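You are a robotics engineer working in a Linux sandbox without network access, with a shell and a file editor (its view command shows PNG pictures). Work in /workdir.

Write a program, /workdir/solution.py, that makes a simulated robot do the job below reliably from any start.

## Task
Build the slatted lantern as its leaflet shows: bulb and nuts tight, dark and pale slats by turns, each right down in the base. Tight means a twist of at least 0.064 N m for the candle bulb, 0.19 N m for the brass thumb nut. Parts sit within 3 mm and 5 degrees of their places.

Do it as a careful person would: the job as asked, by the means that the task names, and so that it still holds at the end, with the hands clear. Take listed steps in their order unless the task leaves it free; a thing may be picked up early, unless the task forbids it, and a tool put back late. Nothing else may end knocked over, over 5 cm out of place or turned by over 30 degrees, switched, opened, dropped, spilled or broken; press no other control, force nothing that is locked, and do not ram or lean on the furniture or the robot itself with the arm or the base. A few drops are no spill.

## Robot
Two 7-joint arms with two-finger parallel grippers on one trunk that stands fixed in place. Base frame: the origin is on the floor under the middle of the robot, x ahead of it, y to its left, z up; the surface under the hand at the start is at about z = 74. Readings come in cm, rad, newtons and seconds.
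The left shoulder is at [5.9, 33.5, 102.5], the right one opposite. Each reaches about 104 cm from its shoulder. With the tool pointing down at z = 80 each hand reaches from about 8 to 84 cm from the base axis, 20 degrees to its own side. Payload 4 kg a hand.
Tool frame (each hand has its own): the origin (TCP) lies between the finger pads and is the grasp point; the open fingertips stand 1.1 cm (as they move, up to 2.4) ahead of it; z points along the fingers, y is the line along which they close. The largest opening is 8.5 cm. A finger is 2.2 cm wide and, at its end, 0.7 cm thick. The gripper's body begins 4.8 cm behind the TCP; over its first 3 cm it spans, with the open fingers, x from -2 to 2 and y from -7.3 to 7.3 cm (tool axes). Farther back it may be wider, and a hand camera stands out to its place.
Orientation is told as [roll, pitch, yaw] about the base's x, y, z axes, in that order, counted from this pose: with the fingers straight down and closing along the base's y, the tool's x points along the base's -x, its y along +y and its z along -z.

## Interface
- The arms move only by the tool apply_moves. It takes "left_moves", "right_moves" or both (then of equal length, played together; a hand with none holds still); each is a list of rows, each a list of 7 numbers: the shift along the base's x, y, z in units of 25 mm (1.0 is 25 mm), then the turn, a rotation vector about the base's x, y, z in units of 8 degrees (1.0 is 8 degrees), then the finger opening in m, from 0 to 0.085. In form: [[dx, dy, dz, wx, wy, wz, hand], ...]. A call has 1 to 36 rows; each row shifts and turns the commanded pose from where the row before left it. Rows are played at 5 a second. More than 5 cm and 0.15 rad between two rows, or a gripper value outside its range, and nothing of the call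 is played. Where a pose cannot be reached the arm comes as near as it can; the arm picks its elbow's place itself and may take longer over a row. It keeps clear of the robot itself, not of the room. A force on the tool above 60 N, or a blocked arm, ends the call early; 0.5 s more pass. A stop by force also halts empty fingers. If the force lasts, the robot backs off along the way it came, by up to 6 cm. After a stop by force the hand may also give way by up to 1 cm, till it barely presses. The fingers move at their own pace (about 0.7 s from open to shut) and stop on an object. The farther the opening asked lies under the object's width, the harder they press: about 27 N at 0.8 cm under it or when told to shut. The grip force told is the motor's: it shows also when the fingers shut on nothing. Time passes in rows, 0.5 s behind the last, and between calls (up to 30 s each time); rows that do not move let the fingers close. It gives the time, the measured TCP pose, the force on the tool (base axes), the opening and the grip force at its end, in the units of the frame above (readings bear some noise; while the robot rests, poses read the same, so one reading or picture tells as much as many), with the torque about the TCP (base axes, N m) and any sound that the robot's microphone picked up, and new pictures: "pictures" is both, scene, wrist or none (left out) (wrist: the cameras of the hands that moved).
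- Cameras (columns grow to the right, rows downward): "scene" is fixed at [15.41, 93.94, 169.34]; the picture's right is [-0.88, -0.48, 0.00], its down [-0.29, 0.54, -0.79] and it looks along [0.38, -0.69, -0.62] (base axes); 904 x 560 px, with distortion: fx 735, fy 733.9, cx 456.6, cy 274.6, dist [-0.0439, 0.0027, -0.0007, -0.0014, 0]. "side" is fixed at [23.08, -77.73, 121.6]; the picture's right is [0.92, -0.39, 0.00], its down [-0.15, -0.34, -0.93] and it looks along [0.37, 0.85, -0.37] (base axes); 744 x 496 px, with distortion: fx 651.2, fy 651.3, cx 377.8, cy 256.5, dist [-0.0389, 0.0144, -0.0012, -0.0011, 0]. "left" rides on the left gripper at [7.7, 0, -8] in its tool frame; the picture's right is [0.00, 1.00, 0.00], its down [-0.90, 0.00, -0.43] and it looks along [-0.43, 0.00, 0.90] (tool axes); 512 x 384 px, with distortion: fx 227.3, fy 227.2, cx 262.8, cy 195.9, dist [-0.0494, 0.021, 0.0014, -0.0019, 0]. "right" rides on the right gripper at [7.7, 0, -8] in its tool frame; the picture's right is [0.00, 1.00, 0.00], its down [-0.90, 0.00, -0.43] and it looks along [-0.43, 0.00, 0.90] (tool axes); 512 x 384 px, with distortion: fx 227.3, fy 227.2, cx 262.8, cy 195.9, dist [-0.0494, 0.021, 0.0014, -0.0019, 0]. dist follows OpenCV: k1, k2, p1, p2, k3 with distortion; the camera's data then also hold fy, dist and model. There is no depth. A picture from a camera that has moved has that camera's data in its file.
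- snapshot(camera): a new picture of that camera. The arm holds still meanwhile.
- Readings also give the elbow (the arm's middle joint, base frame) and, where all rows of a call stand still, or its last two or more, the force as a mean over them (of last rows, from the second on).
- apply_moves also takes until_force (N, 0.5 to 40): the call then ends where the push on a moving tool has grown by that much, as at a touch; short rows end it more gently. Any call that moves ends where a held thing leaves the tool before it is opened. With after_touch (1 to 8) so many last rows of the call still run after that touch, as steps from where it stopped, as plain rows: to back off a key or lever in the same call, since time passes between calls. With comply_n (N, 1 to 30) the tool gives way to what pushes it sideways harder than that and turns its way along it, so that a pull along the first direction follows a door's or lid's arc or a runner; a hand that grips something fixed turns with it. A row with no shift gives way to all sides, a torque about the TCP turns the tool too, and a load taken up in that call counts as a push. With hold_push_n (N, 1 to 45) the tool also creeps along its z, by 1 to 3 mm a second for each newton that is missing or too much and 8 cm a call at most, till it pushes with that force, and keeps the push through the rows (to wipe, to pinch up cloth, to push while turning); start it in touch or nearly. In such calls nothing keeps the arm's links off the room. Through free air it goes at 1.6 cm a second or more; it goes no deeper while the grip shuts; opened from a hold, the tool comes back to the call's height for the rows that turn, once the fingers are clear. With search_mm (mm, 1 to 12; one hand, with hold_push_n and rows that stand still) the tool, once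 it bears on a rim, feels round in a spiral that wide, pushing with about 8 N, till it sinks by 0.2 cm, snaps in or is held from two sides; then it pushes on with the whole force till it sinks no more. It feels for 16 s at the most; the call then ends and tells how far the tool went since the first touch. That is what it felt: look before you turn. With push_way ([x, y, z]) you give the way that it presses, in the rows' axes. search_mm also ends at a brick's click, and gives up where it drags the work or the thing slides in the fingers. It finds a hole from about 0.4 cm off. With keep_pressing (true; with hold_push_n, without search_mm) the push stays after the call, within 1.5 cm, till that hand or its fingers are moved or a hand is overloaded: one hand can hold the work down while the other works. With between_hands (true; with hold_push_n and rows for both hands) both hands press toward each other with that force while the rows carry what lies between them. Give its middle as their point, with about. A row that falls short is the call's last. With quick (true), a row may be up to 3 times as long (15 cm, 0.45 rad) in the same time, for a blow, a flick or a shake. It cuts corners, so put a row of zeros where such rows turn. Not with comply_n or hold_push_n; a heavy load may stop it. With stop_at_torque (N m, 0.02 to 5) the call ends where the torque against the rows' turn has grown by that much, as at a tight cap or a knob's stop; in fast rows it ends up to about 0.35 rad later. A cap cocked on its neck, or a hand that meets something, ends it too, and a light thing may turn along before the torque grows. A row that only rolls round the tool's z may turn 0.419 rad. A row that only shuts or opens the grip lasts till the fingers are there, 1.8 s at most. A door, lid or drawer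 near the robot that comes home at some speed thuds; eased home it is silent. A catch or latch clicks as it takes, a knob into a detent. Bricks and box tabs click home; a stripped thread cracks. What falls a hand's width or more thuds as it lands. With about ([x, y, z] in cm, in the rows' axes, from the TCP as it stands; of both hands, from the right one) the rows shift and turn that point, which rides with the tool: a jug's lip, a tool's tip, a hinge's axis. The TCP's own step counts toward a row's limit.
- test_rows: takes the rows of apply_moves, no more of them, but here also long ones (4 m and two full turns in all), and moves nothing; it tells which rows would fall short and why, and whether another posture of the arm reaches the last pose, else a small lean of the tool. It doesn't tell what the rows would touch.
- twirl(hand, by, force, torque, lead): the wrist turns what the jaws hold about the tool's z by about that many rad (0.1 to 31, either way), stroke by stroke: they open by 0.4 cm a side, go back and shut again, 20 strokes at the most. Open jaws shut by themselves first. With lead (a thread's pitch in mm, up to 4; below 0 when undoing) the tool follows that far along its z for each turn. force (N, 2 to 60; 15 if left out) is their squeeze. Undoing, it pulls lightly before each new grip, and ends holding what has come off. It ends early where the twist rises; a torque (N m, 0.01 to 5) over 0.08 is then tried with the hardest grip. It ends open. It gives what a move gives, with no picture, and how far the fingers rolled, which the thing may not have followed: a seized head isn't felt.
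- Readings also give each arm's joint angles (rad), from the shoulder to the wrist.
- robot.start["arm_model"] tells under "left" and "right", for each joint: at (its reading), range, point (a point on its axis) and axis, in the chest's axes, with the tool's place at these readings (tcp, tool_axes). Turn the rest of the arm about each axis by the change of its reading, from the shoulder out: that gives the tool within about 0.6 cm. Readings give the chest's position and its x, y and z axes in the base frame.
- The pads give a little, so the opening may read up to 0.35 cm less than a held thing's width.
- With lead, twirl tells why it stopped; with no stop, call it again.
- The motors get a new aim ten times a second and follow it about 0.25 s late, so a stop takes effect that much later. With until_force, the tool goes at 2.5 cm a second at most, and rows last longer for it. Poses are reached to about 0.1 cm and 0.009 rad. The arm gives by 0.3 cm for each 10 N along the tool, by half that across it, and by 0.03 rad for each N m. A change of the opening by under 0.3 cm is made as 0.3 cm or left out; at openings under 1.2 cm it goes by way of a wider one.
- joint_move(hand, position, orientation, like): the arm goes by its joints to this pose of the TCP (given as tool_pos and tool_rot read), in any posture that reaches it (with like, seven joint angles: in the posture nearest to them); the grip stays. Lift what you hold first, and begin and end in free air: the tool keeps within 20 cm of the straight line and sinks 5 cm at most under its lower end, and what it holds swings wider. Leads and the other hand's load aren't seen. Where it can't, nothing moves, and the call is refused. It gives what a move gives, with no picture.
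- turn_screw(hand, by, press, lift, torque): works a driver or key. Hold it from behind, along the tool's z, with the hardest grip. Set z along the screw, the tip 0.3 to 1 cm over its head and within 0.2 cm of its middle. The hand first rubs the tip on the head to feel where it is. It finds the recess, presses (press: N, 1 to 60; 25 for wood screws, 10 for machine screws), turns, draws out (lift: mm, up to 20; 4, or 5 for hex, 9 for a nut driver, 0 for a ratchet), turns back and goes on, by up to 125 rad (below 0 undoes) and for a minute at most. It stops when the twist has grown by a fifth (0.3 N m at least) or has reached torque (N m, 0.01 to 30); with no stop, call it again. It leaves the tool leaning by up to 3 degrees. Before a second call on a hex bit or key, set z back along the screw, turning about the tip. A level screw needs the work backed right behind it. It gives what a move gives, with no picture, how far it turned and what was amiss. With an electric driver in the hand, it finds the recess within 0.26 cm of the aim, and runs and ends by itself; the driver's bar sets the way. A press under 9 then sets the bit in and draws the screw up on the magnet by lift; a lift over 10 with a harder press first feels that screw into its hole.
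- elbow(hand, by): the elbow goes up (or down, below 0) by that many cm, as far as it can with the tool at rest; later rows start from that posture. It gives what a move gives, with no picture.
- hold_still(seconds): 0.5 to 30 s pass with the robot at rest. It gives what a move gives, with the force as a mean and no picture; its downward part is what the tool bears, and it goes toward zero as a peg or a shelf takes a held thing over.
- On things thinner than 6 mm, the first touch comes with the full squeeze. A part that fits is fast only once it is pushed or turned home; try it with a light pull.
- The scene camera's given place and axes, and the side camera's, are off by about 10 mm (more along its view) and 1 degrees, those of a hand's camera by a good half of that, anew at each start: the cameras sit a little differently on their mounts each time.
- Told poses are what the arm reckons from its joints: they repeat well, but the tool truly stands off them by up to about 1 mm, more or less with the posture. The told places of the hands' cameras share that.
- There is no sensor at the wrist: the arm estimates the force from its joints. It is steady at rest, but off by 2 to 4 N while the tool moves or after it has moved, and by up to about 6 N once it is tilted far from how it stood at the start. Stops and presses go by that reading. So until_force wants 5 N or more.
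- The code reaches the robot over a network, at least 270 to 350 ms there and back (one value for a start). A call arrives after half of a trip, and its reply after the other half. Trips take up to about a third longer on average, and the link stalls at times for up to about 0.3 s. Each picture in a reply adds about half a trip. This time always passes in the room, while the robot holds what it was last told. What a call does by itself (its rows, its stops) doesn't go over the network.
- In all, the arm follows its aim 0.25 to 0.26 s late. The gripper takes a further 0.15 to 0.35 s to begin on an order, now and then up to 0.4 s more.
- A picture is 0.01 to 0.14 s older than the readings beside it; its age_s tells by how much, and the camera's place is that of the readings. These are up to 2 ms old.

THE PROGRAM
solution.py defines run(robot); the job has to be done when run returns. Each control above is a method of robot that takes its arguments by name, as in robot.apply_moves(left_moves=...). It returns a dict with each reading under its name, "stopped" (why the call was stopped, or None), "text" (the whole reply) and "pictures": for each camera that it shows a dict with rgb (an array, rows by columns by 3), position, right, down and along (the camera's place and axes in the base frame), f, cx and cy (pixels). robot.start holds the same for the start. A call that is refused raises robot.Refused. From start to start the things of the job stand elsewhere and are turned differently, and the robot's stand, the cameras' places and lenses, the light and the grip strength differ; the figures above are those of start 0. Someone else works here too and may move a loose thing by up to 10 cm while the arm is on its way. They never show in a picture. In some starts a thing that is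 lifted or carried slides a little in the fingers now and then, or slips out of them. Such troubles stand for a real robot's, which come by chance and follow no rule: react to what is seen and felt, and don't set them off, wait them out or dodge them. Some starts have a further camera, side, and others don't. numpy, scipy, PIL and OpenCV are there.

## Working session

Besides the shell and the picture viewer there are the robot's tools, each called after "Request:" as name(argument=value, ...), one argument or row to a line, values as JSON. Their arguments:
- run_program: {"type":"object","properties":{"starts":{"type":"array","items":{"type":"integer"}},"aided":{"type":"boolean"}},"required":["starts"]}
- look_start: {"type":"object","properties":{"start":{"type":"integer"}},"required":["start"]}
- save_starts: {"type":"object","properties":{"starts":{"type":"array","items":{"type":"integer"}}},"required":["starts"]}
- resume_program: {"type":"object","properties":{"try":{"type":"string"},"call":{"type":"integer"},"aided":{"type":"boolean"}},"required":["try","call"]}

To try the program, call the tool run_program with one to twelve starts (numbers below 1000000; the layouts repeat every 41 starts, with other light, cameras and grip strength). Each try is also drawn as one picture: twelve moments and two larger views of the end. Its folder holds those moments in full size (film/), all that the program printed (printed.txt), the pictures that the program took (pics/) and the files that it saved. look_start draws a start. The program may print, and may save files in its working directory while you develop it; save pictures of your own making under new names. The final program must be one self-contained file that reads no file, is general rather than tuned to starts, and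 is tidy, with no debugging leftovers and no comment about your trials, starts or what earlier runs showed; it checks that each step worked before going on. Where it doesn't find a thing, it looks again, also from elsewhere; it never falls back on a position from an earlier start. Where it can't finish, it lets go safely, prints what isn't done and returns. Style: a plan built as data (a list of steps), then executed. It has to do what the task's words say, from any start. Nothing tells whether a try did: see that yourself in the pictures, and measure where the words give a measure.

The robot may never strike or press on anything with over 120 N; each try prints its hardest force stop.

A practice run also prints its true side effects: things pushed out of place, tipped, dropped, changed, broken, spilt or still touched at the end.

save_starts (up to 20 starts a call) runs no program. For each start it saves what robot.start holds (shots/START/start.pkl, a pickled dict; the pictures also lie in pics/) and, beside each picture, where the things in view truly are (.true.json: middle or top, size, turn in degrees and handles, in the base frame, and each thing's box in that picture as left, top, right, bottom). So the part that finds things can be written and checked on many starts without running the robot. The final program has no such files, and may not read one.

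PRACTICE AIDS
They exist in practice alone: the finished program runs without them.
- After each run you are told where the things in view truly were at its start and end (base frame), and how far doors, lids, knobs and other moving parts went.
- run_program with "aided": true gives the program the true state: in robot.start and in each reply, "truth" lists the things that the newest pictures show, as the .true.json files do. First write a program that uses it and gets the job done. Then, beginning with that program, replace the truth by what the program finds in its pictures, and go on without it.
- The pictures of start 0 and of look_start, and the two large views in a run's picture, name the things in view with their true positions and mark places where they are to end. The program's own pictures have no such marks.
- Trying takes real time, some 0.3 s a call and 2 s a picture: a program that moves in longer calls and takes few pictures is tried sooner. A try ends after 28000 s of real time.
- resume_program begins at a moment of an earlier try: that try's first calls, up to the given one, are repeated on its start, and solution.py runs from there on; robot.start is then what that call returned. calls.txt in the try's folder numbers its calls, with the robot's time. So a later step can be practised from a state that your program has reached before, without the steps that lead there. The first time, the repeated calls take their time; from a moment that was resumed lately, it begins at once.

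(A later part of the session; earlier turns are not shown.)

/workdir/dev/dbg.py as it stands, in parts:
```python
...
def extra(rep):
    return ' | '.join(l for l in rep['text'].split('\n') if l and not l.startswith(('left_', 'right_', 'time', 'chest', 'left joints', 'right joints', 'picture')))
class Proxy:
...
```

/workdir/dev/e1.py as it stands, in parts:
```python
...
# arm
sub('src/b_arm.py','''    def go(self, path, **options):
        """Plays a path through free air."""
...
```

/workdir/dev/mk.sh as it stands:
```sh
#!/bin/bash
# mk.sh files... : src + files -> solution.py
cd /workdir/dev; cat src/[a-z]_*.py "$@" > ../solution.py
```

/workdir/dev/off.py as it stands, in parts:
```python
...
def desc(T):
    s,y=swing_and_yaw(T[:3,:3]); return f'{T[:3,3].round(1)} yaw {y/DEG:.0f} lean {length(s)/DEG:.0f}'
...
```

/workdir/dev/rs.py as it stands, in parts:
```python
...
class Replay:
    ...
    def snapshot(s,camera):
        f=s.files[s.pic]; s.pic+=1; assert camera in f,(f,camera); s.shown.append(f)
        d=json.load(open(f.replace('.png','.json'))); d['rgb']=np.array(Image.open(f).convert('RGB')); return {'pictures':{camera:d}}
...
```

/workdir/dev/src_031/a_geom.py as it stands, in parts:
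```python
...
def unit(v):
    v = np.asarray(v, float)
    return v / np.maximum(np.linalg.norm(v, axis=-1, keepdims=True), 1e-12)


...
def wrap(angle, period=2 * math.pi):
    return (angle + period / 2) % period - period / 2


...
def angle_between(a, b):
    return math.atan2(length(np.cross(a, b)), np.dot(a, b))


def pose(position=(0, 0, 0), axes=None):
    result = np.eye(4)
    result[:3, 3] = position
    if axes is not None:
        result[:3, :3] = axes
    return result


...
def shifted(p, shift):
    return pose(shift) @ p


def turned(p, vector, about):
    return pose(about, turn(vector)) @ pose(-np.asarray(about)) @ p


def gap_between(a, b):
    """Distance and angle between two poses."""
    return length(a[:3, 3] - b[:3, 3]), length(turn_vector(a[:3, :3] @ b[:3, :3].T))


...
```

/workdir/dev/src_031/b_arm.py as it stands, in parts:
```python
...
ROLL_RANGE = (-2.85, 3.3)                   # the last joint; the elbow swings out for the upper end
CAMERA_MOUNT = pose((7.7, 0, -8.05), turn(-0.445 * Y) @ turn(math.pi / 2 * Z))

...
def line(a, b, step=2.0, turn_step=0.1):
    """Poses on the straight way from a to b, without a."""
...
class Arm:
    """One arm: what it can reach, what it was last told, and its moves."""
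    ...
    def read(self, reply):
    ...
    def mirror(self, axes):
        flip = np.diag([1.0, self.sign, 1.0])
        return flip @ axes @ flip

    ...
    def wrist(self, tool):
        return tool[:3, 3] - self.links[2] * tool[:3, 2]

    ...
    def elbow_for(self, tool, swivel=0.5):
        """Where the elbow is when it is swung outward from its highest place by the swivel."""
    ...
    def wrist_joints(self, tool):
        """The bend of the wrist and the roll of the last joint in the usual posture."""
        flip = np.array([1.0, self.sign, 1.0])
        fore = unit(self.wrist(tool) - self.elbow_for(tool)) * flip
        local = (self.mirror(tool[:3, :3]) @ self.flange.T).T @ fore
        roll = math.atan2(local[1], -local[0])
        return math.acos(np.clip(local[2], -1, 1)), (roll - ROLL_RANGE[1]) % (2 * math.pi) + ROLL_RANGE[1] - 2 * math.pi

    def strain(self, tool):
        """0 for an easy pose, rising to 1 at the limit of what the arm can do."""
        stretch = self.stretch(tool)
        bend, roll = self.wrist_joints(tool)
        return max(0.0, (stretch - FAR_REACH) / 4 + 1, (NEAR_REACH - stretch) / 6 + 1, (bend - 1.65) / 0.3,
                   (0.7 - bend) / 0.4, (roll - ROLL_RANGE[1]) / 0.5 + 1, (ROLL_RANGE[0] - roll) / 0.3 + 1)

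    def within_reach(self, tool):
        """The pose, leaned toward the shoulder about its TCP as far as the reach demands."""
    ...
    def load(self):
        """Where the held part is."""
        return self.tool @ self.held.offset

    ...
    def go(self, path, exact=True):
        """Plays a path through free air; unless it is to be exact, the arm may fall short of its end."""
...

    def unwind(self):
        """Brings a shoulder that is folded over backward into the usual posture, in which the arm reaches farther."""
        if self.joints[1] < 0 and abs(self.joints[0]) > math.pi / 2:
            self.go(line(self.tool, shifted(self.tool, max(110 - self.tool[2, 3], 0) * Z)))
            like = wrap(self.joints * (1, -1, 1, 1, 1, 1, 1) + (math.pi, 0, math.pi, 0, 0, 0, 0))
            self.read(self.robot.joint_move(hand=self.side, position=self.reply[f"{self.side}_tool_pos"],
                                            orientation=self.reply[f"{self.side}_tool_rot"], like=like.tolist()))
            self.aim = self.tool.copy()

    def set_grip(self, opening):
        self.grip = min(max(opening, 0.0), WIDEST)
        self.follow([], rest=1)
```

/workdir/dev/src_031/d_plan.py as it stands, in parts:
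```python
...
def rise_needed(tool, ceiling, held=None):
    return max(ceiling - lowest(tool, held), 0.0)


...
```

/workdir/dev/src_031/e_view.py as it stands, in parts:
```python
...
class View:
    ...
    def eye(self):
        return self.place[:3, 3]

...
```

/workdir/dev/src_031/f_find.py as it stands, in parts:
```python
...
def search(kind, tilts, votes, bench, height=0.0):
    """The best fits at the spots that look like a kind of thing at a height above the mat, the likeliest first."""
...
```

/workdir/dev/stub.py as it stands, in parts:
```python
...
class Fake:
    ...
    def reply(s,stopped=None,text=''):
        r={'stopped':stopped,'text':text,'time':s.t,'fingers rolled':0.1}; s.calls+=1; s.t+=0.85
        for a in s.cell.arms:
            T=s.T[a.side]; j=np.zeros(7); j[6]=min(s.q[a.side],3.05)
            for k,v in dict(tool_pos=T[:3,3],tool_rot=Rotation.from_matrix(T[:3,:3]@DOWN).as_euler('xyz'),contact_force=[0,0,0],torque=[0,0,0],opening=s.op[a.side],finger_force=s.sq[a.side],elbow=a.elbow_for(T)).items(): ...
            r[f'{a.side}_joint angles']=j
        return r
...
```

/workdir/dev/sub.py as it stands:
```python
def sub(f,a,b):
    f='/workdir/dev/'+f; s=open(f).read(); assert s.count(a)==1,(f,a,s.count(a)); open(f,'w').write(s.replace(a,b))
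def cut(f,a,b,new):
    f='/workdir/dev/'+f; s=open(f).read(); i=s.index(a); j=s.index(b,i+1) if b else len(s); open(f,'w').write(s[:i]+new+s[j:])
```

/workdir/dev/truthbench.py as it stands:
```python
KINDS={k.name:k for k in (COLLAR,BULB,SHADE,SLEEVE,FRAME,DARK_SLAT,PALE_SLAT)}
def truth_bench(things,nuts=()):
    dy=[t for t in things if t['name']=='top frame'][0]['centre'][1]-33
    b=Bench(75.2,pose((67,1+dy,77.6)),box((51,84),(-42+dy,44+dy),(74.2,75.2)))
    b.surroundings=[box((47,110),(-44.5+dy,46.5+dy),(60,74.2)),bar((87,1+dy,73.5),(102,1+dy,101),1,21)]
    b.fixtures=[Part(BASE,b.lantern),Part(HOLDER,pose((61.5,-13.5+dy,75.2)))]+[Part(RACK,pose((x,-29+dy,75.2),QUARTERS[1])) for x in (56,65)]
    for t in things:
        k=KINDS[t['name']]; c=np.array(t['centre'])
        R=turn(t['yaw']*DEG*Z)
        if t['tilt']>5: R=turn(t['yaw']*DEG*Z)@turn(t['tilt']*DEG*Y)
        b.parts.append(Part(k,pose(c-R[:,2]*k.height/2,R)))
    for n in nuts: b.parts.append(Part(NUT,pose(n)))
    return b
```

```bash
cd /workdir/dev; cat > t77.py <<'E'
exec(open('/workdir/dev/off.py').read())
import re,types
start=pickle.load(open('/workdir/shots/0/start.pkl','rb')); R=types.SimpleNamespace(start=start)
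ARMS={s[0]:Arm(R,s) for s in ('left','right')}
def fk(side,q):
    m=start['arm_model'][side]; T=np.eye(4)
    for p,ax,at,x in zip(m['point'],m['axis'],m['at'],q): T=T@turned(np.eye(4),unit(ax)*(x-at),np.array(p))
    return pose(start['chest position'])@T@pose(m['tcp'],np.array(m['tool_axes']).T)
def model(arm,tool):
    flip=np.array([1.0,arm.sign,1.0]); e=arm.elbow_for(tool); fore=unit(arm.wrist(tool)-e)*flip
    hinge=unit(np.cross((e-arm.shoulder)*flip,fore)); z=tool[:3,2]*flip
    return (math.atan2(hinge@z,np.cross(hinge,fore)@z),*arm.wrist_joints(tool))
def data():
    D=[]
    for f in sorted(glob.glob('/workdir/runs/0[23]*/moves.txt')):
        last={}
        for l in open(f):
            m=re.search(r' q \[([^]]*)\]',l)
            if not m: continue
            q=np.array(m.group(1).split(),float); w=l.split()
            if w[3] in last and np.abs(last[w[3]]-q).max()<0.1: continue
            last[w[3]]=q; a=ARMS[w[3]]; T=fk(a.side,q)
            D.append((f.split('/')[3],int(w[0]),w[3],q,T))
    return D
if __name__=='__main__':
    D=data(); pickle.dump(D,open('cache/q.pkl','wb')); print(len(D))
    for s in 'lr':
        a=ARMS[s]; print(model(a,a.tool),a.joints,gap_between(fk(a.side,a.joints),a.tool))
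    M=np.array([model(ARMS[d[2]],d[4]) for d in D]); Q=np.array([d[3] for d in D])
    for sg in 1,-1:
        e=wrap(sg*M[:,0]+M[:,2]-Q[:,4]-Q[:,6]); print(sg,'twist err',np.percentile(e,[0,1,10,50,90,99,100]))
    for lo in np.arange(0,3.2,0.25):
        k=(np.abs(M[:,0])>=lo)&(np.abs(M[:,0])<lo+.25); 
        if k.any(): print('%.2f'%lo,k.sum(),'neg',(Q[k,5]<0).sum(),'bend',np.percentile(M[k,1],[0,50,100]),'|q5|',np.percentile(np.abs(Q[k,4]),[0,50,100]))
    for d,m in zip(D,M):
        if abs(m[0])>1.5 or d[3][5]<0: print(d[0],d[1],d[2],desc(d[4]),d[3],m,round(ARMS[d[2]].strain(d[4]),2))
E
export OMP_NUM_THREADS=1; python t77.py | sed 's/\[ */[/g; s/  */ /g' | head -170
```

```text
13250
(0.4172009726400355, 1.3366547301853149, 2.531303955585715) [-0.14 0.36 -0.46 1.56 0.16 1.26 2.8 ] (0.13711459064571999, 0.002236656922501617)
(0.39187390409681, 1.4843841278440448, 2.5345987761646054) [-0.41 0.55 -1.12 1.37 0.49 1.51 2.47] (0.02972800869927611, 0.001808666067441824)
1 twist err [-0.68 -0.39 -0.27 0.02 0.8 1.13 1.29]
-1 twist err [-3.14 -2.79 -1.78 -0.79 -0.05 2.4 3.14]
0.00 2929 neg 1 bend [0.61 1.46 1.91] |q5| [0. 0.46 1.73]
0.25 4173 neg 2 bend [0.57 1.39 1.95] |q5| [0. 0.49 2.52]
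0.50 2526 neg 0 bend [0.57 1.26 1.95] |q5| [0.01 0.61 1.42]
0.75 2421 neg 0 bend [0.4 1.37 1.85] |q5| [0.03 0.58 1.55]
1.00 590 neg 0 bend [0.57 0.95 1.9 ] |q5| [0.01 0.92 1.63]
1.25 303 neg 0 bend [0.28 0.77 1.62] |q5| [0.11 1.18 1.67]
1.50 102 neg 3 bend [0.44 0.85 1.56] |q5| [0.3 1.56 1.77]
1.75 87 neg 6 bend [0.59 1.2 1.62] |q5| [0.35 1.7 2.1 ]
2.00 33 neg 7 bend [0.72 1.13 1.65] |q5| [0.28 2.19 2.52]
2.25 63 neg 9 bend [0.72 1.04 1.28] |q5| [0.11 2.46 2.69]
2.50 21 neg 5 bend [0.5 0.88 1.52] |q5| [0.02 2.46 2.73]
2.75 2 neg 0 bend [0.68 0.68 0.69] |q5| [2.45 2.49 2.52]
020_start121 190 l [57.8 18.8 92.3] yaw 16 lean 40 [0. 0.58 -0.76 2. 1.53 0.88 1.09] [1.55 0.98 1.09] 0.0
020_start121 193 l [58. 19.1 87.9] yaw 16 lean 40 [0.04 0.67 -0.7 2.04 1.68 0.88 0.94] [1.68 0.96 0.95] 0.0
020_start121 360 l [51. 16.8 81.8] yaw 0 lean 30 [-0.06 0.74 -0.8 2.19 1.79 0.75 1.03] [1.77 0.75 1.03] 0.0
020_start121 363 l [51. 16.7 78.1] yaw -0 lean 30 [-0.04 0.85 -0.77 2.21 1.96 0.8 0.89] [1.94 0.76 0.87] 0.0
020_start121 645 r [63.2 -41.2 99.1] yaw 1 lean 59 [-1.13 0.89 -1.4 2.19 2.34 0.75 1.42] [2.72 0.5 0.81] 0.51
020_start121 648 r [63.2 -40.8 94. ] yaw 1 lean 59 [-1.05 1.03 -1.32 2.25 2.52 0.91 1.35] [2.86 0.69 0.72] 0.1
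020_start121 746 r [63.8 -31.2 99.1] yaw 0 lean 59 [-0.61 0.55 -0.92 2.21 2.46 0.69 0.85] [2.4 0.73 0.91] 0.0
020_start121 749 r [64.2 -30.8 94. ] yaw 1 lean 60 [-0.53 0.72 -0.88 2.25 2.56 0.9 0.82] [2.55 0.88 0.78] 0.05
020_start121 752 r [63.9 -30.9 113.6] yaw 1 lean 59 [-0.6 0.15 -0.77 1.96 1.45 0.22 1.74] [1.61 0.58 1.69] 0.29
020_start88 27 l [50.4 33.3 77.4] yaw 102 lean 25 [0. 0.68 -0.26 2.21 1.73 0.45 -0.49] [1.71 0.78 -0.41] 0.0
020_start88 483 r [47.5 16.2 99.5] yaw 19 lean 62 [0.76 0.69 -0.67 1.84 1.88 1.13 0.92] [1.9 1.2 0.95] 0.0
020_start88 485 r [47.3 16.6 82. ] yaw 19 lean 63 [0.84 1.07 -0.55 1.88 2.21 1.29 0.54] [2.21 1.3 0.56] 0.0
020_start88 487 r [47.5 16.9 82.1] yaw 6 lean 62 [0.92 1.11 -0.57 1.69 1.96 1.37 0.6 ] [1.95 1.36 0.61] 0.0
020_start88 488 r [47.5 16.7 76.3] yaw 7 lean 62 [0.94 1.23 -0.53 1.66 2.03 1.38 0.52] [2.02 1.37 0.53] 0.0
020_start88 490 r [47.3 16.8 99.3] yaw 7 lean 62 [0.85 0.79 -0.7 1.66 1.74 1.35 0.94] [1.74 1.36 0.95] 0.0
020_start88 559 r [63.1 -30.7 98.9] yaw 1 lean 59 [-0.73 0.72 -1.21 2.23 2.32 0.91 1.1 ] [2.38 0.77 0.91] 0.0
020_start88 562 r [63.2 -30.6 94.2] yaw 2 lean 59 [-0.66 0.85 -1.13 2.27 2.46 1.03 1.04] [2.54 0.87 0.78] 0.17
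020_start88 564 r [63.3 -31.1 113.8] yaw 1 lean 59 [-1. 0.29 -1.32 1.96 1.55 0.43 1.73] [1.59 0.59 1.72] 0.29
020_start88 652 r [63.6 -21.4 99.4] yaw -1 lean 63 [-0.1 0.5 -0.62 2.2 2.37 0.82 0.63] [2.28 0.97 0.81] 0.0
020_start88 655 r [63.6 -21.3 93.2] yaw -0 lean 62 [-0.05 0.68 -0.59 2.24 2.48 1.01 0.55] [2.42 1.1 0.68] 0.0
020_start88 658 r [63.6 -21.2 112.8] yaw -1 lean 62 [-0.07 0.18 -0.52 1.98 1.72 0.45 1.27] [1.76 0.82 1.37] 0.0
021_start125 570 l [57.1 19.4 79.3] yaw 41 lean 45 [1.01 0.91 0.5 1.88 0.96 0.48 0.84] [1.57 1.25 0.53] 0.0
021_start125 576 l [57.2 19.7 78. ] yaw 42 lean 48 [1.07 0.99 0.56 1.88 0.99 0.46 0.73] [1.62 1.3 0.45] 0.0
021_start125 622 l [57. 20.3 99.4] yaw -0 lean 60 [0.03 0.36 -0.55 2.34 2.29 0.78 0.57] [2.14 1.03 0.8 ] 0.48
021_start125 626 l [57.3 20.9 79. ] yaw 0 lean 60 [0.14 1.09 -0.41 2.39 2.68 1.47 0.22] [2.65 1.52 0.32] 0.72
021_start125 636 l [57.3 20.7 98.1] yaw -1 lean 58 [0.05 0.38 -0.51 2.33 2.29 0.76 0.58] [2.14 1.01 0.82] 0.42
021_start125 722 l [54.6 -16.7 100.3] yaw 1 lean 67 [1.58 0.85 0.71 1.53 1.05 0.61 1.1 ] [1.8 1.39 0.97] 0.0
021_start125 725 l [54.8 -15.7 93.7] yaw 3 lean 67 [1.61 0.99 0.77 1.59 1.12 0.52 0.87] [1.88 1.4 0.8 ] 0.0
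021_start125 727 l [54.8 -15.6 113. ] yaw 3 lean 67 [1.52 0.64 0.61 1.39 0.96 0.81 1.42] [1.67 1.42 1.25] 0.0
021_start125 745 r [63.3 -25.8 97.9] yaw 2 lean 45 [-0.14 0.39 -0.47 2. 1.57 0.36 1.53] [1.65 0.66 1.55] 0.1
021_start125 747 r [63.8 -25.4 96.8] yaw 2 lean 45 [-0.12 0.42 -0.46 2. 1.66 0.37 1.43] [1.7 0.66 1.49] 0.09
021_start125 748 r [63.6 -25.9 94.8] yaw 1 lean 45 [-0.12 0.46 -0.46 2.03 1.82 0.4 1.27] [1.79 0.68 1.4 ] 0.06
021_start125 861 r [63.9 -15.9 100.2] yaw 3 lean 67 [0.61 0.47 0.1 2.17 2.4 0.73 0.39] [2.23 1.13 0.85] 0.0
021_start125 864 r [64. -16.1 94. ] yaw 2 lean 67 [0.58 0.64 0.07 2.21 2.52 0.9 0.2 ] [2.38 1.24 0.67] 0.0
021_start125 866 r [63.9 -15.7 113.6] yaw 2 lean 67 [0.77 0.2 0.28 1.98 1.82 0.45 1.07] [1.86 0.97 1.28] 0.0
021_start138 305 r [48.2 -6.9 100.1] yaw -5 lean 64 [1.09 0.41 -0.01 2.23 1.68 1. 0.56] [1.74 1.48 0.64] 0.0
021_start138 307 r [48.2 -6.7 82. ] yaw -6 lean 65 [1.1 0.96 -0.01 2.25 1.97 1.16 -0.07] [2. 1.6 0.14] 0.0
021_start138 310 r [48.1 -6.2 76.2] yaw -5 lean 64 [1.15 1.13 0.05 2.2 2.03 1.16 -0.22] [2.09 1.63 0.05] 0.0
021_start138 312 r [47.8 -6.1 99.8] yaw -4 lean 64 [1.17 0.42 0.07 2.23 1.68 0.97 0.54] [1.74 1.49 0.62] 0.0
021_start83 77 l [66.6 0.9 83.7] yaw -0 lean 39 [0.18 1.04 -0.89 1.55 1.72 1. 1.35] [1.57 0.82 1.34] 0.0
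021_start83 675 r [63.1 -31.4 99. ] yaw 0 lean 60 [0.36 0.37 0.38 2.27 0.11 -0.52 2.94] [2.42 0.74 0.88] 0.0
021_start83 678 r [63. -31. 94.] yaw 1 lean 59 [0.5 0.54 0.56 2.32 0.18 -0.7 2.79] [2.56 0.88 0.76] 0.22
021_start83 680 r [63.3 -31.3 113.9] yaw 1 lean 59 [0.79 0.07 0.77 2.01 0.36 0.05 2.76] [1.59 0.58 1.7 ] 0.31
021_start83 782 r [63.3 -21. 99.4] yaw 1 lean 63 [0.45 0.41 0.1 2.23 2.63 0.62 0.23] [2.29 0.97 0.82] 0.0
021_start83 785 r [63.9 -21.1 94. ] yaw 2 lean 63 [0.42 0.57 0.06 2.25 2.69 0.79 0.16] [2.43 1.09 0.71] 0.0
021_start83 787 r [63.6 -21.1 113.2] yaw 2 lean 63 [0.85 0.14 0.54 2.01 1.75 0.25 1.21] [1.77 0.81 1.41] 0.0
022_start166 501 l [46.3 16.4 80.5] yaw 30 lean 59 [1.19 0.93 0.2 2.19 1.52 0.87 0.05] [1.65 1.52 0.07] 0.0
022_start166 504 l [46. 16. 76.5] yaw 29 lean 59 [1.19 1.04 0.18 2.16 1.56 0.87 -0.05] [1.69 1.51 -0. ] 0.0
022_start166 544 r [52. 7.2 81.8] yaw -179 lean 46 [1.51 0.96 0.77 1.83 0.74 0.13 -1.83] [1.77 1.08 -2.34] 0.0
022_start166 547 r [52. 6.8 77.6] yaw -179 lean 46 [1.53 1.08 0.81 1.83 0.69 0.05 -1.87] [1.84 1.09 -2.43] 0.0
022_start166 550 r [59.7 0.4 97.9] yaw 16 lean 45 [0.59 0.47 -0.15 1.81 1.27 0.38 1.61] [1.56 0.76 1.51] 0.0
022_start166 553 r [59.8 0.3 95.8] yaw 15 lean 45 [0.64 0.5 -0.08 1.84 1.41 0.34 1.44] [1.64 0.75 1.41] 0.0
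022_start166 561 r [59.6 -0.1 96.8] yaw 15 lean 45 [0.61 0.48 -0.12 1.83 1.32 0.37 1.55] [1.59 0.76 1.47] 0.0
022_start166 599 l [54.2 -16.4 100.4] yaw 0 lean 67 [1.61 0.86 0.75 1.54 1.02 0.6 1.13] [1.8 1.4 0.98] 0.0
022_start166 602 l [54.9 -16.1 93.7] yaw 1 lean 67 [1.63 1.01 0.82 1.58 1.05 0.48 0.95] [1.88 1.39 0.84] 0.0
022_start166 604 l [54.9 -15.7 113.2] yaw 1 lean 67 [1.55 0.65 0.67 1.39 0.92 0.78 1.47] [1.68 1.42 1.28] 0.0
022_start166 625 r [63.5 -26. 97.6] yaw 1 lean 45 [0.17 0.35 -0.03 2.02 1.61 0.15 1.41] [1.68 0.62 1.5 ] 0.2
022_start166 627 r [63.5 -25.7 96.3] yaw 1 lean 45 [0.18 0.38 -0.05 2.03 1.76 0.2 1.26] [1.73 0.66 1.45] 0.11
022_start166 628 r [63.7 -25.7 94.9] yaw 1 lean 46 [0.1 0.42 -0.16 2.05 1.99 0.27 1.04] [1.83 0.67 1.35] 0.08
022_start166 763 r [64. -15.9 100.6] yaw 2 lean 67 [0.81 0.48 0.36 2.17 2.46 0.65 0.25] [2.22 1.14 0.84] 0.0
022_start166 766 r [63.3 -16.2 93.2] yaw 1 lean 67 [0.76 0.67 0.29 2.23 2.56 0.85 0.04] [2.37 1.28 0.64] 0.0
022_start166 768 r [63.3 -15.9 112.9] yaw 1 lean 67 [1.04 0.22 0.59 2.02 1.9 0.41 0.94] [1.88 1. 1.23] 0.0
022_start179 303 r [48.2 -6. 99.7] yaw -3 lean 65 [1.17 0.43 0.08 2.24 1.72 0.97 0.51] [1.77 1.49 0.61] 0.0
022_start179 305 r [48. -6.2 82.2] yaw -4 lean 65 [1.14 0.96 0.04 2.27 2.01 1.14 -0.11] [2.03 1.61 0.14] 0.0
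022_start179 308 r [47.8 -6.5 75.9] yaw -4 lean 64 [1.13 1.14 0.03 2.22 2.06 1.19 -0.23] [2.11 1.64 0.04] 0.0
022_start179 310 r [47.9 -6.5 99.8] yaw -3 lean 64 [1.16 0.41 0.07 2.25 1.71 0.96 0.53] [1.76 1.48 0.63] 0.0
022_start179 451 l [45.7 19. 80.1] yaw 30 lean 60 [1.54 1.09 0.71 2.27 1.52 0.42 -0.05] [1.67 1.53 -0.01] 0.0
022_start179 481 l [45.6 18.1 80.2] yaw 30 lean 59 [0.81 0.97 -0.3 2.24 1.65 1.28 -0.04] [1.67 1.52 -0.01] 0.0
022_start179 510 l [45.7 18.8 80.2] yaw 29 lean 60 [0.65 1.04 -0.51 2.24 1.68 1.48 -0.01] [1.67 1.53 0.01] 0.0
022_start179 539 l [46.1 18.6 80.6] yaw 30 lean 60 [0.57 1.08 -0.62 2.23 1.7 1.59 -0. ] [1.68 1.54 0. ] 0.0
022_start179 569 l [45.8 18.8 80.2] yaw 30 lean 60 [0.5 1.15 -0.73 2.23 1.72 1.71 0.01] [1.67 1.54 -0. ] 0.0
022_start179 598 l [45.7 18.8 80.1] yaw 29 lean 60 [0.52 1.13 -0.7 2.23 1.71 1.67 0.02] [1.67 1.53 0.01] 0.0
022_start179 627 l [46. 18.7 80.3] yaw 29 lean 60 [0.51 1.13 -0.71 2.23 1.72 1.68 0.02] [1.68 1.53 0.01] 0.0
022_start179 657 l [45.9 18.6 80.3] yaw 29 lean 60 [0.5 1.14 -0.73 2.23 1.72 1.7 0.02] [1.67 1.53 0.01] 0.0
022_start89 581 l [54.9 -20.9 100.6] yaw 1 lean 67 [1.42 0.87 0.41 1.32 1.12 0.85 1.17] [1.76 1.4 1.1 ] 0.0
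022_start89 584 l [53.9 -20.7 93.6] yaw 1 lean 66 [1.47 0.97 0.47 1.4 1.17 0.76 0.98] [1.82 1.39 0.94] 0.0
022_start89 586 l [53.7 -21. 113.3] yaw 1 lean 67 [1.4 0.7 0.35 1.19 1.03 0.98 1.46] [1.65 1.43 1.36] 0.0
022_start89 685 r [64. -21.1 100.2] yaw 1 lean 64 [0.1 0.44 -0.36 2.19 2.42 0.73 0.55] [2.26 0.98 0.87] 0.0
022_start89 688 r [63.4 -20.8 93.6] yaw 2 lean 63 [0.12 0.62 -0.37 2.25 2.53 0.94 0.44] [2.42 1.12 0.7 ] 0.0
022_start89 691 r [63.6 -20.7 113.4] yaw 3 lean 63 [0.19 0.15 -0.23 1.99 1.75 0.4 1.26] [1.78 0.83 1.4 ] 0.0
022_start90 400 l [50.7 14.7 81.4] yaw -0 lean 29 [0.95 0.63 0.54 2.19 0.6 -0.06 1.97] [1.72 0.76 1.04] 0.0
022_start90 403 l [51.3 14.7 77.9] yaw 0 lean 30 [0.99 0.76 0.61 2.2 0.56 -0.2 1.95] [1.88 0.78 0.88] 0.0
022_start90 636 l [54.5 -21.6 100.2] yaw 0 lean 67 [1.45 0.89 0.45 1.32 1.11 0.83 1.16] [1.77 1.41 1.09] 0.0
022_start90 639 l [54.3 -20.7 92.9] yaw -1 lean 67 [1.47 0.99 0.48 1.4 1.19 0.75 0.97] [1.84 1.39 0.94] 0.0
022_start90 641 l [54.4 -20.6 113. ] yaw 0 lean 67 [1.41 0.71 0.39 1.2 1.02 0.96 1.47] [1.67 1.43 1.36] 0.0
022_start90 733 l [67.7 7.2 94.8] yaw 0 lean 45 [0.24 0.67 -0.53 1.67 1.49 0.7 1.42] [1.58 0.85 1.41] 0.0
022_start90 790 r [63.7 -20.7 99.3] yaw 2 lean 63 [0.21 0.44 -0.22 2.21 2.5 0.71 0.45] [2.3 0.98 0.84] 0.0
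022_start90 793 r [63.5 -20.8 93.5] yaw 3 lean 64 [0.21 0.61 -0.24 2.26 2.59 0.92 0.35] [2.45 1.13 0.7 ] 0.0
022_start90 795 r [63.8 -21.1 113. ] yaw 2 lean 63 [0.33 0.15 -0.06 2. 1.79 0.37 1.2 ] [1.8 0.83 1.38] 0.0
023_start101 511 l [47. -9.1 98.8] yaw -15 lean 59 [1.65 0.55 0.69 2.03 1.71 0.41 0.67] [1.84 1.21 0.89] 0.0
023_start101 513 l [46.6 -9.5 79.8] yaw -15 lean 59 [1.44 0.98 0.38 2.06 2.23 0.69 -0.1 ] [2.18 1.33 0.45] 0.0
023_start101 518 l [47.1 -9.5 99. ] yaw -15 lean 59 [1.67 0.56 0.72 2.02 1.7 0.39 0.68] [1.84 1.2 0.9 ] 0.0
023_start101 531 l [57.3 16.2 97.4] yaw -1 lean 47 [0.58 0.31 0.07 2.13 1.69 0.35 1.07] [1.72 0.86 1.19] 0.0
023_start101 533 l [57.1 16.1 99.3] yaw -0 lean 47 [0.58 0.27 0.06 2.1 1.49 0.36 1.27] [1.63 0.87 1.26] 0.0
023_start101 558 l [57.6 16.2 97.6] yaw 0 lean 47 [0.01 0.4 -0.67 2.1 1.7 0.64 1.14] [1.71 0.87 1.18] 0.0
023_start101 560 l [57.3 16.1 81.9] yaw -0 lean 47 [0.08 0.85 -0.63 2.23 2.29 0.99 0.58] [2.26 1.02 0.62] 0.0
023_start101 563 l [57.8 16.1 77.6] yaw -0 lean 47 [0.1 0.98 -0.59 2.21 2.39 1.07 0.52] [2.36 1.08 0.54] 0.0
023_start101 565 l [57.8 15.5 98.2] yaw -1 lean 48 [0.02 0.39 -0.66 2.09 1.69 0.62 1.17] [1.71 0.86 1.21] 0.0
023_start101 608 l [55.8 7.9 97.8] yaw -15 lean 45 [-0.12 0.5 -0.97 2.05 1.69 0.65 1.36] [1.68 0.71 1.37] 0.0
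023_start101 610 l [56. 8.1 81.7] yaw -15 lean 45 [0.01 0.94 -0.84 2.18 2.32 0.97 0.85] [2.34 0.87 0.73] 0.0
023_start101 613 l [55.8 8.2 77.7] yaw -15 lean 45 [0.03 1.05 -0.8 2.18 2.42 1.04 0.8 ] [2.45 0.93 0.65] 0.0
023_start101 616 l [55.8 8.1 97.7] yaw -16 lean 45 [-0.1 0.49 -0.94 2.05 1.68 0.64 1.38] [1.67 0.72 1.39] 0.0
023_start101 617 l [60.1 -4.4 98.1] yaw -15 lean 45 [0.22 0.7 -0.89 1.69 1.57 0.86 1.51] [1.52 0.82 1.52] 0.0
023_start101 624 l [59.9 -4.4 94.1] yaw -15 lean 45 [0.25 0.75 -0.84 1.73 1.66 0.84 1.4 ] [1.62 0.8 1.4 ] 0.0
023_start101 628 l [60.1 -4.6 97.1] yaw -15 lean 45 [0.23 0.71 -0.87 1.69 1.57 0.84 1.5 ] [1.53 0.8 1.51] 0.0
023_start101 661 r [63.3 -30.8 99.1] yaw 1 lean 59 [-0.66 0.6 -1.04 2.22 2.38 0.77 0.97] [2.37 0.75 0.93] 0.0
023_start101 664 r [63.1 -30.7 94.1] yaw 2 lean 59 [-0.6 0.76 -0.99 2.28 2.53 0.95 0.9 ] [2.56 0.88 0.77] 0.21
023_start101 666 r [63. -30.9 113.5] yaw 2 lean 59 [-0.82 0.17 -1.02 1.97 1.43 0.26 1.79] [1.58 0.58 1.72] 0.31
023_start101 757 r [63.9 -21.6 99.3] yaw -1 lean 63 [-0.07 0.49 -0.56 2.2 2.41 0.79 0.59] [2.3 0.96 0.81] 0.0
023_start101 760 r [64. -20.6 93.7] yaw 1 lean 63 [-0.01 0.66 -0.54 2.23 2.5 0.98 0.52] [2.43 1.09 0.68] 0.0
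023_start101 762 r [64. -21.1 113.4] yaw 0 lean 63 [0. 0.17 -0.43 1.97 1.72 0.42 1.28] [1.77 0.81 1.39] 0.0
023_start106 74 l [66. 5.7 83.6] yaw -0 lean 38 [0.11 0.95 -0.8 1.67 1.7 0.86 1.32] [1.62 0.76 1.31] 0.0
023_start106 84 l [66.2 6.2 84. ] yaw 1 lean 54 [0.2 0.98 -0.69 1.87 2.19 1.05 0.78] [2.16 1.01 0.75] 0.0
023_start106 85 l [65.6 6.1 96.8] yaw 0 lean 54 [0.14 0.72 -0.8 1.82 1.87 0.96 1.09] [1.85 0.96 1.09] 0.0
023_start106 676 l [54.9 -15.9 100.5] yaw 1 lean 67 [1.63 0.88 0.82 1.54 0.94 0.56 1.19] [1.8 1.4 0.99] 0.0
023_start106 679 l [54.7 -16.1 93.8] yaw 1 lean 67 [1.65 1.02 0.85 1.58 1. 0.47 0.98] [1.88 1.4 0.84] 0.0
023_start106 681 l [54.3 -16.3 112.7] yaw 1 lean 67 [1.57 0.66 0.69 1.39 0.89 0.77 1.48] [1.67 1.41 1.27] 0.0
023_start106 702 r [63.5 -26.1 97.7] yaw 0 lean 45 [-0.18 0.4 -0.5 2.01 1.65 0.35 1.43] [1.69 0.64 1.48] 0.16
023_start106 705 r [63.3 -25.8 94.5] yaw 2 lean 45 [-0.18 0.47 -0.52 2.05 1.89 0.4 1.22] [1.83 0.65 1.36] 0.14
023_start106 778 r [63.2 -15.3 100. ] yaw 1 lean 67 [0.64 0.47 0.12 2.19 2.42 0.74 0.32] [2.24 1.14 0.79] 0.0
023_start106 781 r [63.3 -15.6 93.3] yaw 1 lean 67 [0.61 0.66 0.09 2.23 2.54 0.93 0.13] [2.4 1.27 0.61] 0.0
023_start106 784 r [63.6 -16.1 113.2] yaw 1 lean 67 [0.75 0.2 0.26 2.01 1.91 0.47 0.96] [1.9 0.98 1.22] 0.0
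023_start220 458 r [48.6 -6.6 99.6] yaw -4 lean 65 [1.02 0.44 -0.1 2.22 1.7 1.05 0.55] [1.76 1.49 0.63] 0.0
023_start220 460 r [48.2 -6.6 82.4] yaw -5 lean 64 [1.04 0.95 -0.08 2.26 1.99 1.21 -0.04] [2.02 1.59 0.15] 0.0
023_start220 463 r [48.1 -6.6 76.3] yaw -5 lean 65 [1.14 1.13 0.04 2.2 2.02 1.17 -0.21] [2.08 1.63 0.05] 0.0
023_start220 465 r [47.9 -6.6 99.7] yaw -5 lean 64 [1.15 0.42 0.05 2.23 1.67 0.98 0.55] [1.74 1.49 0.63] 0.0
023_start220 612 l [46.1 18.6 80.2] yaw 30 lean 59 [1.53 1.08 0.71 2.26 1.52 0.42 -0.03] [1.68 1.53 0.01] 0.0
023_start220 641 l [46. 18.6 80.4] yaw 30 lean 60 [0.64 1.04 -0.52 2.23 1.68 1.49 -0. ] [1.67 1.53 0.02] 0.0
023_start220 644 l [46.2 18.8 76.4] yaw 30 lean 60 [0.66 1.15 -0.47 2.19 1.73 1.49 -0.07] [1.72 1.53 -0.05] 0.0
023_start220 662 l [57.3 15.7 97.4] yaw -1 lean 46 [0.03 0.39 -0.64 2.09 1.65 0.6 1.2 ] [1.68 0.85 1.23] 0.0
023_start220 664 l [57.4 16.4 81.7] yaw -0 lean 46 [0.09 0.83 -0.59 2.22 2.29 0.93 0.58] [2.25 0.99 0.64] 0.0
023_start220 667 l [58.3 16.6 77.8] yaw -0 lean 46 [0.1 0.95 -0.56 2.19 2.37 1. 0.54] [2.34 1.03 0.58] 0.0
023_start220 670 l [57.8 16.5 97.9] yaw -1 lean 46 [0.04 0.37 -0.59 2.08 1.62 0.56 1.24] [1.66 0.84 1.27] 0.0
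023_start96 615 r [63. -31.2 98.3] yaw 1 lean 59 [-0.78 0.75 -1.24 2.23 2.33 0.88 1.13] [2.43 0.72 0.89] 0.0
023_start96 618 r [62.5 -30.9 94.2] yaw 2 lean 59 [-0.69 0.86 -1.16 2.29 2.46 1.04 1.05] [2.56 0.87 0.77] 0.28
023_start96 620 r [62.6 -30.6 114. ] yaw 2 lean 59 [-1.07 0.32 -1.43 1.97 1.55 0.47 1.74] [1.56 0.58 1.73] 0.3
023_start96 723 r [63.9 -21.2 100.3] yaw 0 lean 67 [0.01 0.5 -0.5 2.23 2.46 0.9 0.53] [2.36 1.07 0.76] 0.0
023_start96 726 r [63.2 -20.7 93.6] yaw 1 lean 67 [0.07 0.7 -0.47 2.29 2.56 1.14 0.42] [2.5 1.25 0.6 ] 0.19
023_start96 729 r [63. -20. 101.1] yaw 2 lean 67 [0.04 0.47 -0.5 2.24 2.43 0.89 0.55] [2.32 1.08 0.79] 0.0
023_start96 755 r [63.3 -20.4 100.8] yaw 1 lean 68 [-0.24 0.66 -0.95 2.23 2.35 1.16 0.8 ] [2.33 1.13 0.77] 0.0
023_start96 758 r [64.2 -22.2 93.5] yaw 1 lean 68 [-0.2 0.87 -0.83 2.27 2.55 1.33 0.69] [2.54 1.27 0.61] 0.13
023_start96 760 r [64.5 -22.1 113. ] yaw 0 lean 68 [-0.44 0.33 -1.02 2.04 2.03 0.73 1.1 ] [1.99 0.89 1.2 ] 0.0
028_start108 541 l [54.6 -16.4 99.8] yaw 1 lean 67 [1.63 0.9 0.81 1.52 0.92 0.58 1.2 ] [1.79 1.41 1. ] 0.0
028_start108 544 l [54.6 -15.8 93.8] yaw 2 lean 67 [1.65 1.02 0.85 1.57 0.95 0.49 1.03] [1.85 1.41 0.85] 0.0
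028_start108 546 l [54.4 -15.9 102.1] yaw 1 lean 67 [1.62 0.84 0.78 1.52 0.94 0.62 1.22] [1.77 1.42 1.02] 0.0
028_start108 573 l [54.5 -15.9 100.2] yaw 2 lean 67 [0.88 0.83 -0.52 1.52 1.74 1.31 0.92] [1.8 1.4 0.95] 0.0
028_start108 576 l [54.6 -15.7 93.3] yaw 2 lean 67 [0.89 0.94 -0.49 1.56 1.82 1.31 0.77] [1.87 1.39 0.8 ] 0.0
028_start108 578 l [54.4 -15.7 113.1] yaw 2 lean 67 [0.85 0.66 -0.58 1.37 1.59 1.32 1.24] [1.67 1.42 1.25] 0.0
028_start108 597 r [63.5 -26. 97.6] yaw 1 lean 45 [-0.06 0.38 -0.35 2. 1.56 0.3 1.51] [1.65 0.65 1.53] 0.13
028_start108 599 r [63.7 -25.8 96.2] yaw 1 lean 45 [-0.04 0.41 -0.34 2.02 1.74 0.32 1.33] [1.74 0.66 1.45] 0.1
028_start108 600 r [63.5 -25.8 94.3] yaw 1 lean 45 [-0.05 0.45 -0.36 2.04 1.87 0.35 1.2 ] [1.81 0.67 1.38] 0.08
028_start108 670 r [63.8 -16.1 100.5] yaw 1 lean 67 [0.5 0.47 -0.05 2.17 2.35 0.79 0.45] [2.23 1.15 0.83] 0.0
028_start108 673 r [63.5 -15.9 93.2] yaw 1 lean 66 [0.48 0.66 -0.09 2.21 2.46 0.97 0.28] [2.37 1.26 0.65] 0.0
```

```bash
cd /workdir/dev; awk '$1>=760 && $4=="r"' ../runs/031_start163/moves.txt | sed -E 's/ f \[.* q \[/ q [/; s/  +/ /g' | cut -c1-200; grep -h "joint_move" ../runs/0*/moves.txt | cut -c1-700 | head -5; python - <<'E'
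import pickle
E
cat x_b.py | head -40
```

```text
760 t=2089.7 apply_moves r 1 [ 70.11 -4.69 113.88] yaw 165 lean 52 q [ 0.58 0.75 1.05 1.12 1.6 -1.53 -3.06] right hand out of reach, approached as far as the arm can: row 1 (row 1: joint 7 at its end 
762 t=2092.1 apply_moves r 13 [ 70.12 -4.69 113.86] yaw 165 lean 52 q [ 0.58 0.75 1.05 1.12 1.6 -1.53 -3.06] right hand out of reach, approached as far as the arm can: row 1 (row 1: joint 7 at its end
763 t=2100.0 apply_moves r 33 [ 63.12 -21.53 113.24] yaw 0 lean 68 q [ 1.52 0.65 1.74 2.12 1.09 -0.49 1.57] 
767 t=2113.8 apply_moves r 9 [ 63.42 -21.46 97.51] yaw 0 lean 67 q [ 1.26 1.11 1.52 2.32 0.56 -0.93 1.71] 
770 t=2116.7 apply_moves r 1 [ 63.32 -21.48 97.59] yaw 0 lean 69 q [ 1.26 1.13 1.52 2.33 0.53 -0.95 1.72] 
771 t=2117.9 apply_moves r 1 [ 63.22 -21.54 97.56] yaw 0 lean 69 q [ 1.26 1.13 1.52 2.34 0.52 -0.95 1.72] 
772 t=2122.6 apply_moves r 18 {'until_force': 8} [ 63.26 -21.57 93.43] yaw 0 lean 69 q [ 1.23 1.25 1.44 2.36 0.39 -1.02 1.72] 
775 t=2126.4 apply_moves r 1 [ 63.26 -21.56 93.35] yaw 0 lean 69 q [ 1.23 1.25 1.44 2.36 0.39 -1.02 1.72] 
776 t=2128.2 apply_moves r 4 [ 63.23 -21.58 100.78] yaw 0 lean 69 q [ 1.3 1.03 1.57 2.31 0.61 -0.88 1.73] 
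779 t=2141.7 apply_moves r 13 [ 45.06 -43.99 103.03] yaw -30 lean 0 q [ 0.65 0.61 1.55 1.64 2.52 -1.5 0.42] 
2 t=9.9 joint_move r 0 {'hand': 'right', 'position': [42.92, -33.38, 109.98], 'orientation': [-0.004, -0.004, 0.007], 'like': [-1.0345926535897938, 0.6560000000000001, -1.7995926535897926, 1.5709999999999997, 0.649, 1.71, 2.4290000000000003]} [ 42.91 -33.37 109.98] yaw 1 lean 1 f [0.3, 0.2, -1.5] tq [-0.02, 0.06, 0.0] op 8.53 sq 0.0 q [-0.94  0.65 -1.72  1.52  0.66  1.71  2.43] 
DROP = lambda kind: kind in (SLEEVE, FRAME, NUT, BULB) or RND.random() < 0.65
STEPS = [0, 1, 4, 5, 6, 7, 8, 9, 14, 16, 2]
```

```bash
cd /workdir/dev; cat > x_flip.py <<'E'

def run(robot):
    p = Proxy(robot, 737); arm = Arm.__new__(Arm); arm.robot, arm.side, arm.sign, arm.held, arm.grip = p, 'right', -1, None, 0.0
    arm.read(robot.start); arm.aim = arm.tool.copy(); print(arm.joints)
    def flip(rise):
        q = arm.joints; like = wrap(q * (1, 1, 1, 1, 1, -1, 1) + (0, 0, 0, 0, math.pi, 0, math.pi))
        try:
            t = p.t; arm.read(p.joint_move(hand='right', position=(arm.tool[:3, 3] + rise).tolist(), orientation=arm.reply['right_tool_rot'], like=like.tolist())); arm.aim = arm.tool.copy()
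            print('moved', p.t, like, arm.joints, arm.opening, extra(arm.reply)); return arm.joints[5] > 0
        except robot.Refused as e: print('refused', e)
    flip(10 * Z) or flip((-15, -15, 10))
    robot.snapshot(camera='scene'); robot.snapshot(camera='right')
E
./mk.sh dbg.py x_flip.py; grep -n "^737\|^ *737" ../runs/031_start163/calls.txt | cut -c1-200; tail -3 ../runs/031_start163/calls.txt | cut -c1-200
```

```text
737:737 2062.3 s apply_moves
777 2133.1 s apply_moves
778 2137.7 s apply_moves
779 2141.7 s apply_moves
```

Request:
resume_program(
  try="031_start163",
  call=737,
)

```text
start 163: the program ran to its end; ended at 2064 s after 4 calls; force stops 0; side effects: ln slat5 is still touched; picture: runs/032_start163/film.png
truly, at the start (base frame, cm): brass collar middle [51.7, 32.1, 75.9], turned 173.0 degrees; opal shade middle [67.2, 20.1, 80.7], turned 145.0 degrees; top frame middle [72.5, 33.0, 76.9], turned -90.0 degrees; corner sleeve middle [58.5, 40.0, 81.7], turned -90.0 degrees; corner sleeve middle [58.5, 34.5, 81.7], turned -90.0 degrees; corner sleeve middle [58.5, 29.0, 81.7], turned -90.0 degrees; corner sleeve middle [58.5, 23.5, 81.7], turned -90.0 degrees; dark slat middle [56.0, -21.3, 84.4], turned 0.0 degrees; pale slat middle [65.0, -26.3, 84.4], turned 0.0 degrees; dark slat middle [56.0, -31.3, 84.4], turned 0.0 degrees; pale slat middle [56.0, -26.3, 84.4], turned 0.0 degrees; dark slat middle [65.0, -36.3, 84.4], turned 0.0 degrees; pale slat middle [65.0, -21.3, 84.4], turned 0.0 degrees; dark slat middle [65.0, -31.3, 84.4], turned 0.0 degrees; pale slat middle [56.0, -36.3, 84.4], turned 0.0 degrees; candle bulb middle [65.7, -14.3, 77.0], turned 71.0 degrees
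truly, at the end (base frame, cm): brass collar middle [67.0, 1.1, 78.3], turned 142.0 degrees; opal shade middle [67.1, 1.1, 83.4], turned 130.0 degrees; top frame middle [67.1, 1.1, 91.1], turned -91.0 degrees; corner sleeve middle [61.1, -4.6, 84.1], turned -110.0 degrees; corner sleeve middle [61.4, 7.0, 84.1], turned -102.0 degrees; corner sleeve middle [72.7, -4.8, 84.1], turned -126.0 degrees; corner sleeve middle [72.9, 6.7, 84.1], turned -96.0 degrees; dark slat middle [69.0, 6.8, 85.0], turned -1.0 degrees; pale slat middle [65.0, -26.1, 84.4], turned 0.0 degrees; dark slat middle [65.0, -4.7, 85.0], turned -1.0 degrees; pale slat middle [56.0, -26.1, 84.4], turned 0.0 degrees; dark slat middle [61.3, 3.0, 85.0], turned 89.0 degrees; pale slat middle [79.0, -3.5, 111.0], turned 97.0 degrees; dark slat middle [72.8, -1.0, 85.0], turned 89.0 degrees; pale slat middle [56.0, -36.1, 84.4], turned 0.0 degrees; candle bulb middle [67.0, 1.0, 83.0], turned 115.0 degrees
[ 0.58  0.76  1.05  1.12  1.6  -1.53 -3.06]
refused it found no way there; nothing moved
refused it found no way there; nothing moved
```

```bash
cd /workdir/dev; python - <<'E'
from sub import sub, cut
cut('src/b_arm.py', "    def unwind(self):", "    def set_grip(self", '''    def unwind(self):
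        """Takes an arm whose shoulder or wrist is folded over backward into the usual posture, high over the table.

        A wrist can only be turned over while it is nearly straight."""
        joints, wrist = self.joints, self.wrist(self.tool)
        folded_wrist = joints[5] < 0 or abs(joints[4] - self.usual_joints(self.tool)[4]) > 2.3
        if folded_wrist or joints[1] < 0 and abs(joints[0]) > math.pi / 2:
            straightening = unit(np.cross(self.tool[:3, 2], wrist - self.elbow)) * max(abs(joints[5]) - 0.3, 0)
            tool = turned(self.tool, folded_wrist * straightening, wrist)
            tool = self.within_reach(shifted(tool, max(rise_needed(tool, UNWIND_LEVEL, self.held), 0) * Z))
            self.go(line(self.tool, tool), exact=False)
            self.read(self.robot.joint_move(hand=self.side, position=self.reply[f"{self.side}_tool_pos"],
                                            orientation=self.reply[f"{self.side}_tool_rot"],
                                            like=self.usual_joints(self.tool)))
            self.aim = self.tool.copy()

''')
sub('src/b_arm.py', "max(rise_needed(tool, UNWIND_LEVEL, self.held), 0) * Z", "rise_needed(tool, UNWIND_LEVEL, self.held) * Z")
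sub('src/b_arm.py', "CAMERA_MOUNT = ", "UNWIND_LEVEL = 108.0                        # above this height an arm may swing about to change its posture\nCAMERA_MOUNT = ")
sub('src/b_arm.py', "    def strain(self, tool):", '''    def usual_joints(self, tool):
        """All seven joint angles in the usual posture."""
        links = np.diff([self.shoulder, self.elbow_for(tool), self.wrist(tool)], axis=0) * (1, self.sign, 1)
        hinge = unit(np.cross(*links))
        upper, fore = (np.column_stack([np.cross(hinge, link), hinge, link]) for link in unit(links))
        hand = fore.T @ self.mirror(tool[:3, :3]) @ self.flange.T
        shoulder, wrist = Rotation.from_matrix([upper, hand]).as_euler("ZYZ")
        return np.hstack([shoulder * (-1, 1, 1), angle_between(*links), wrist]).tolist()

    def strain(self, tool):''')
E
grep -n "def cut" -A8 sub.py; cat > t78.py <<'E'
exec(open('/workdir/dev/t77.py').read().split("if __name__")[0])
D=pickle.load(open('cache/q.pkl','rb')); out=[]
for d in D:
    a=ARMS[d[2]]; u=np.array(a.usual_joints(d[4])); q=d[3]
    out.append((*gap_between(fk(a.side,u),d[4]),abs(q[4]-u[4]) if q[5]>0 else 0,q[1]<0 and abs(q[0])>math.pi/2,abs(u[0]),abs(u[2])))
    if out[-1][2]>1.7 or out[-1][3]: print(d[0],d[1],d[2],desc(d[4]),q,u)
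print(np.percentile(np.array(out,float),[50,99,100],axis=0))
E
export OMP_NUM_THREADS=1; python t78.py | sed 's/\[ */[/g; s/  */ /g' | tail -60
```

```text
3:def cut(f,a,b,new):
4-    f='/workdir/dev/'+f; s=open(f).read(); i=s.index(a); j=s.index(b,i+1) if b else len(s); open(f,'w').write(s[:i]+new+s[j:])
020_start97 593 r [72.4 -4.4 95. ] yaw 135 lean 26 [0.82 1.2 1.32 0.51 -0.78 1.56 -1.06] [0.5 1.12 -0.53 0.43 0.92 1.6 -1.47]
028_start261 473 l [57.3 16.1 97.6] yaw -180 lean 45 [1.24 0.41 0.95 2.12 -0.3 0.04 -0.17] [-0.25 0.51 -1.08 2.09 1.64 0.85 -1.9 ]
028_start261 482 l [57.4 16.5 97.7] yaw 180 lean 45 [1.22 0.4 0.94 2.12 -0.38 0.04 -0.07] [-0.27 0.51 -1.09 2.09 1.64 0.84 -1.88]
[[0.79 0. 0.32 0. 0.29 0.63]
 [1.66 0. 1.5 0. 1.05 1.33]
 [2.07 0. 2.02 0. 1.4 1.74]]
```

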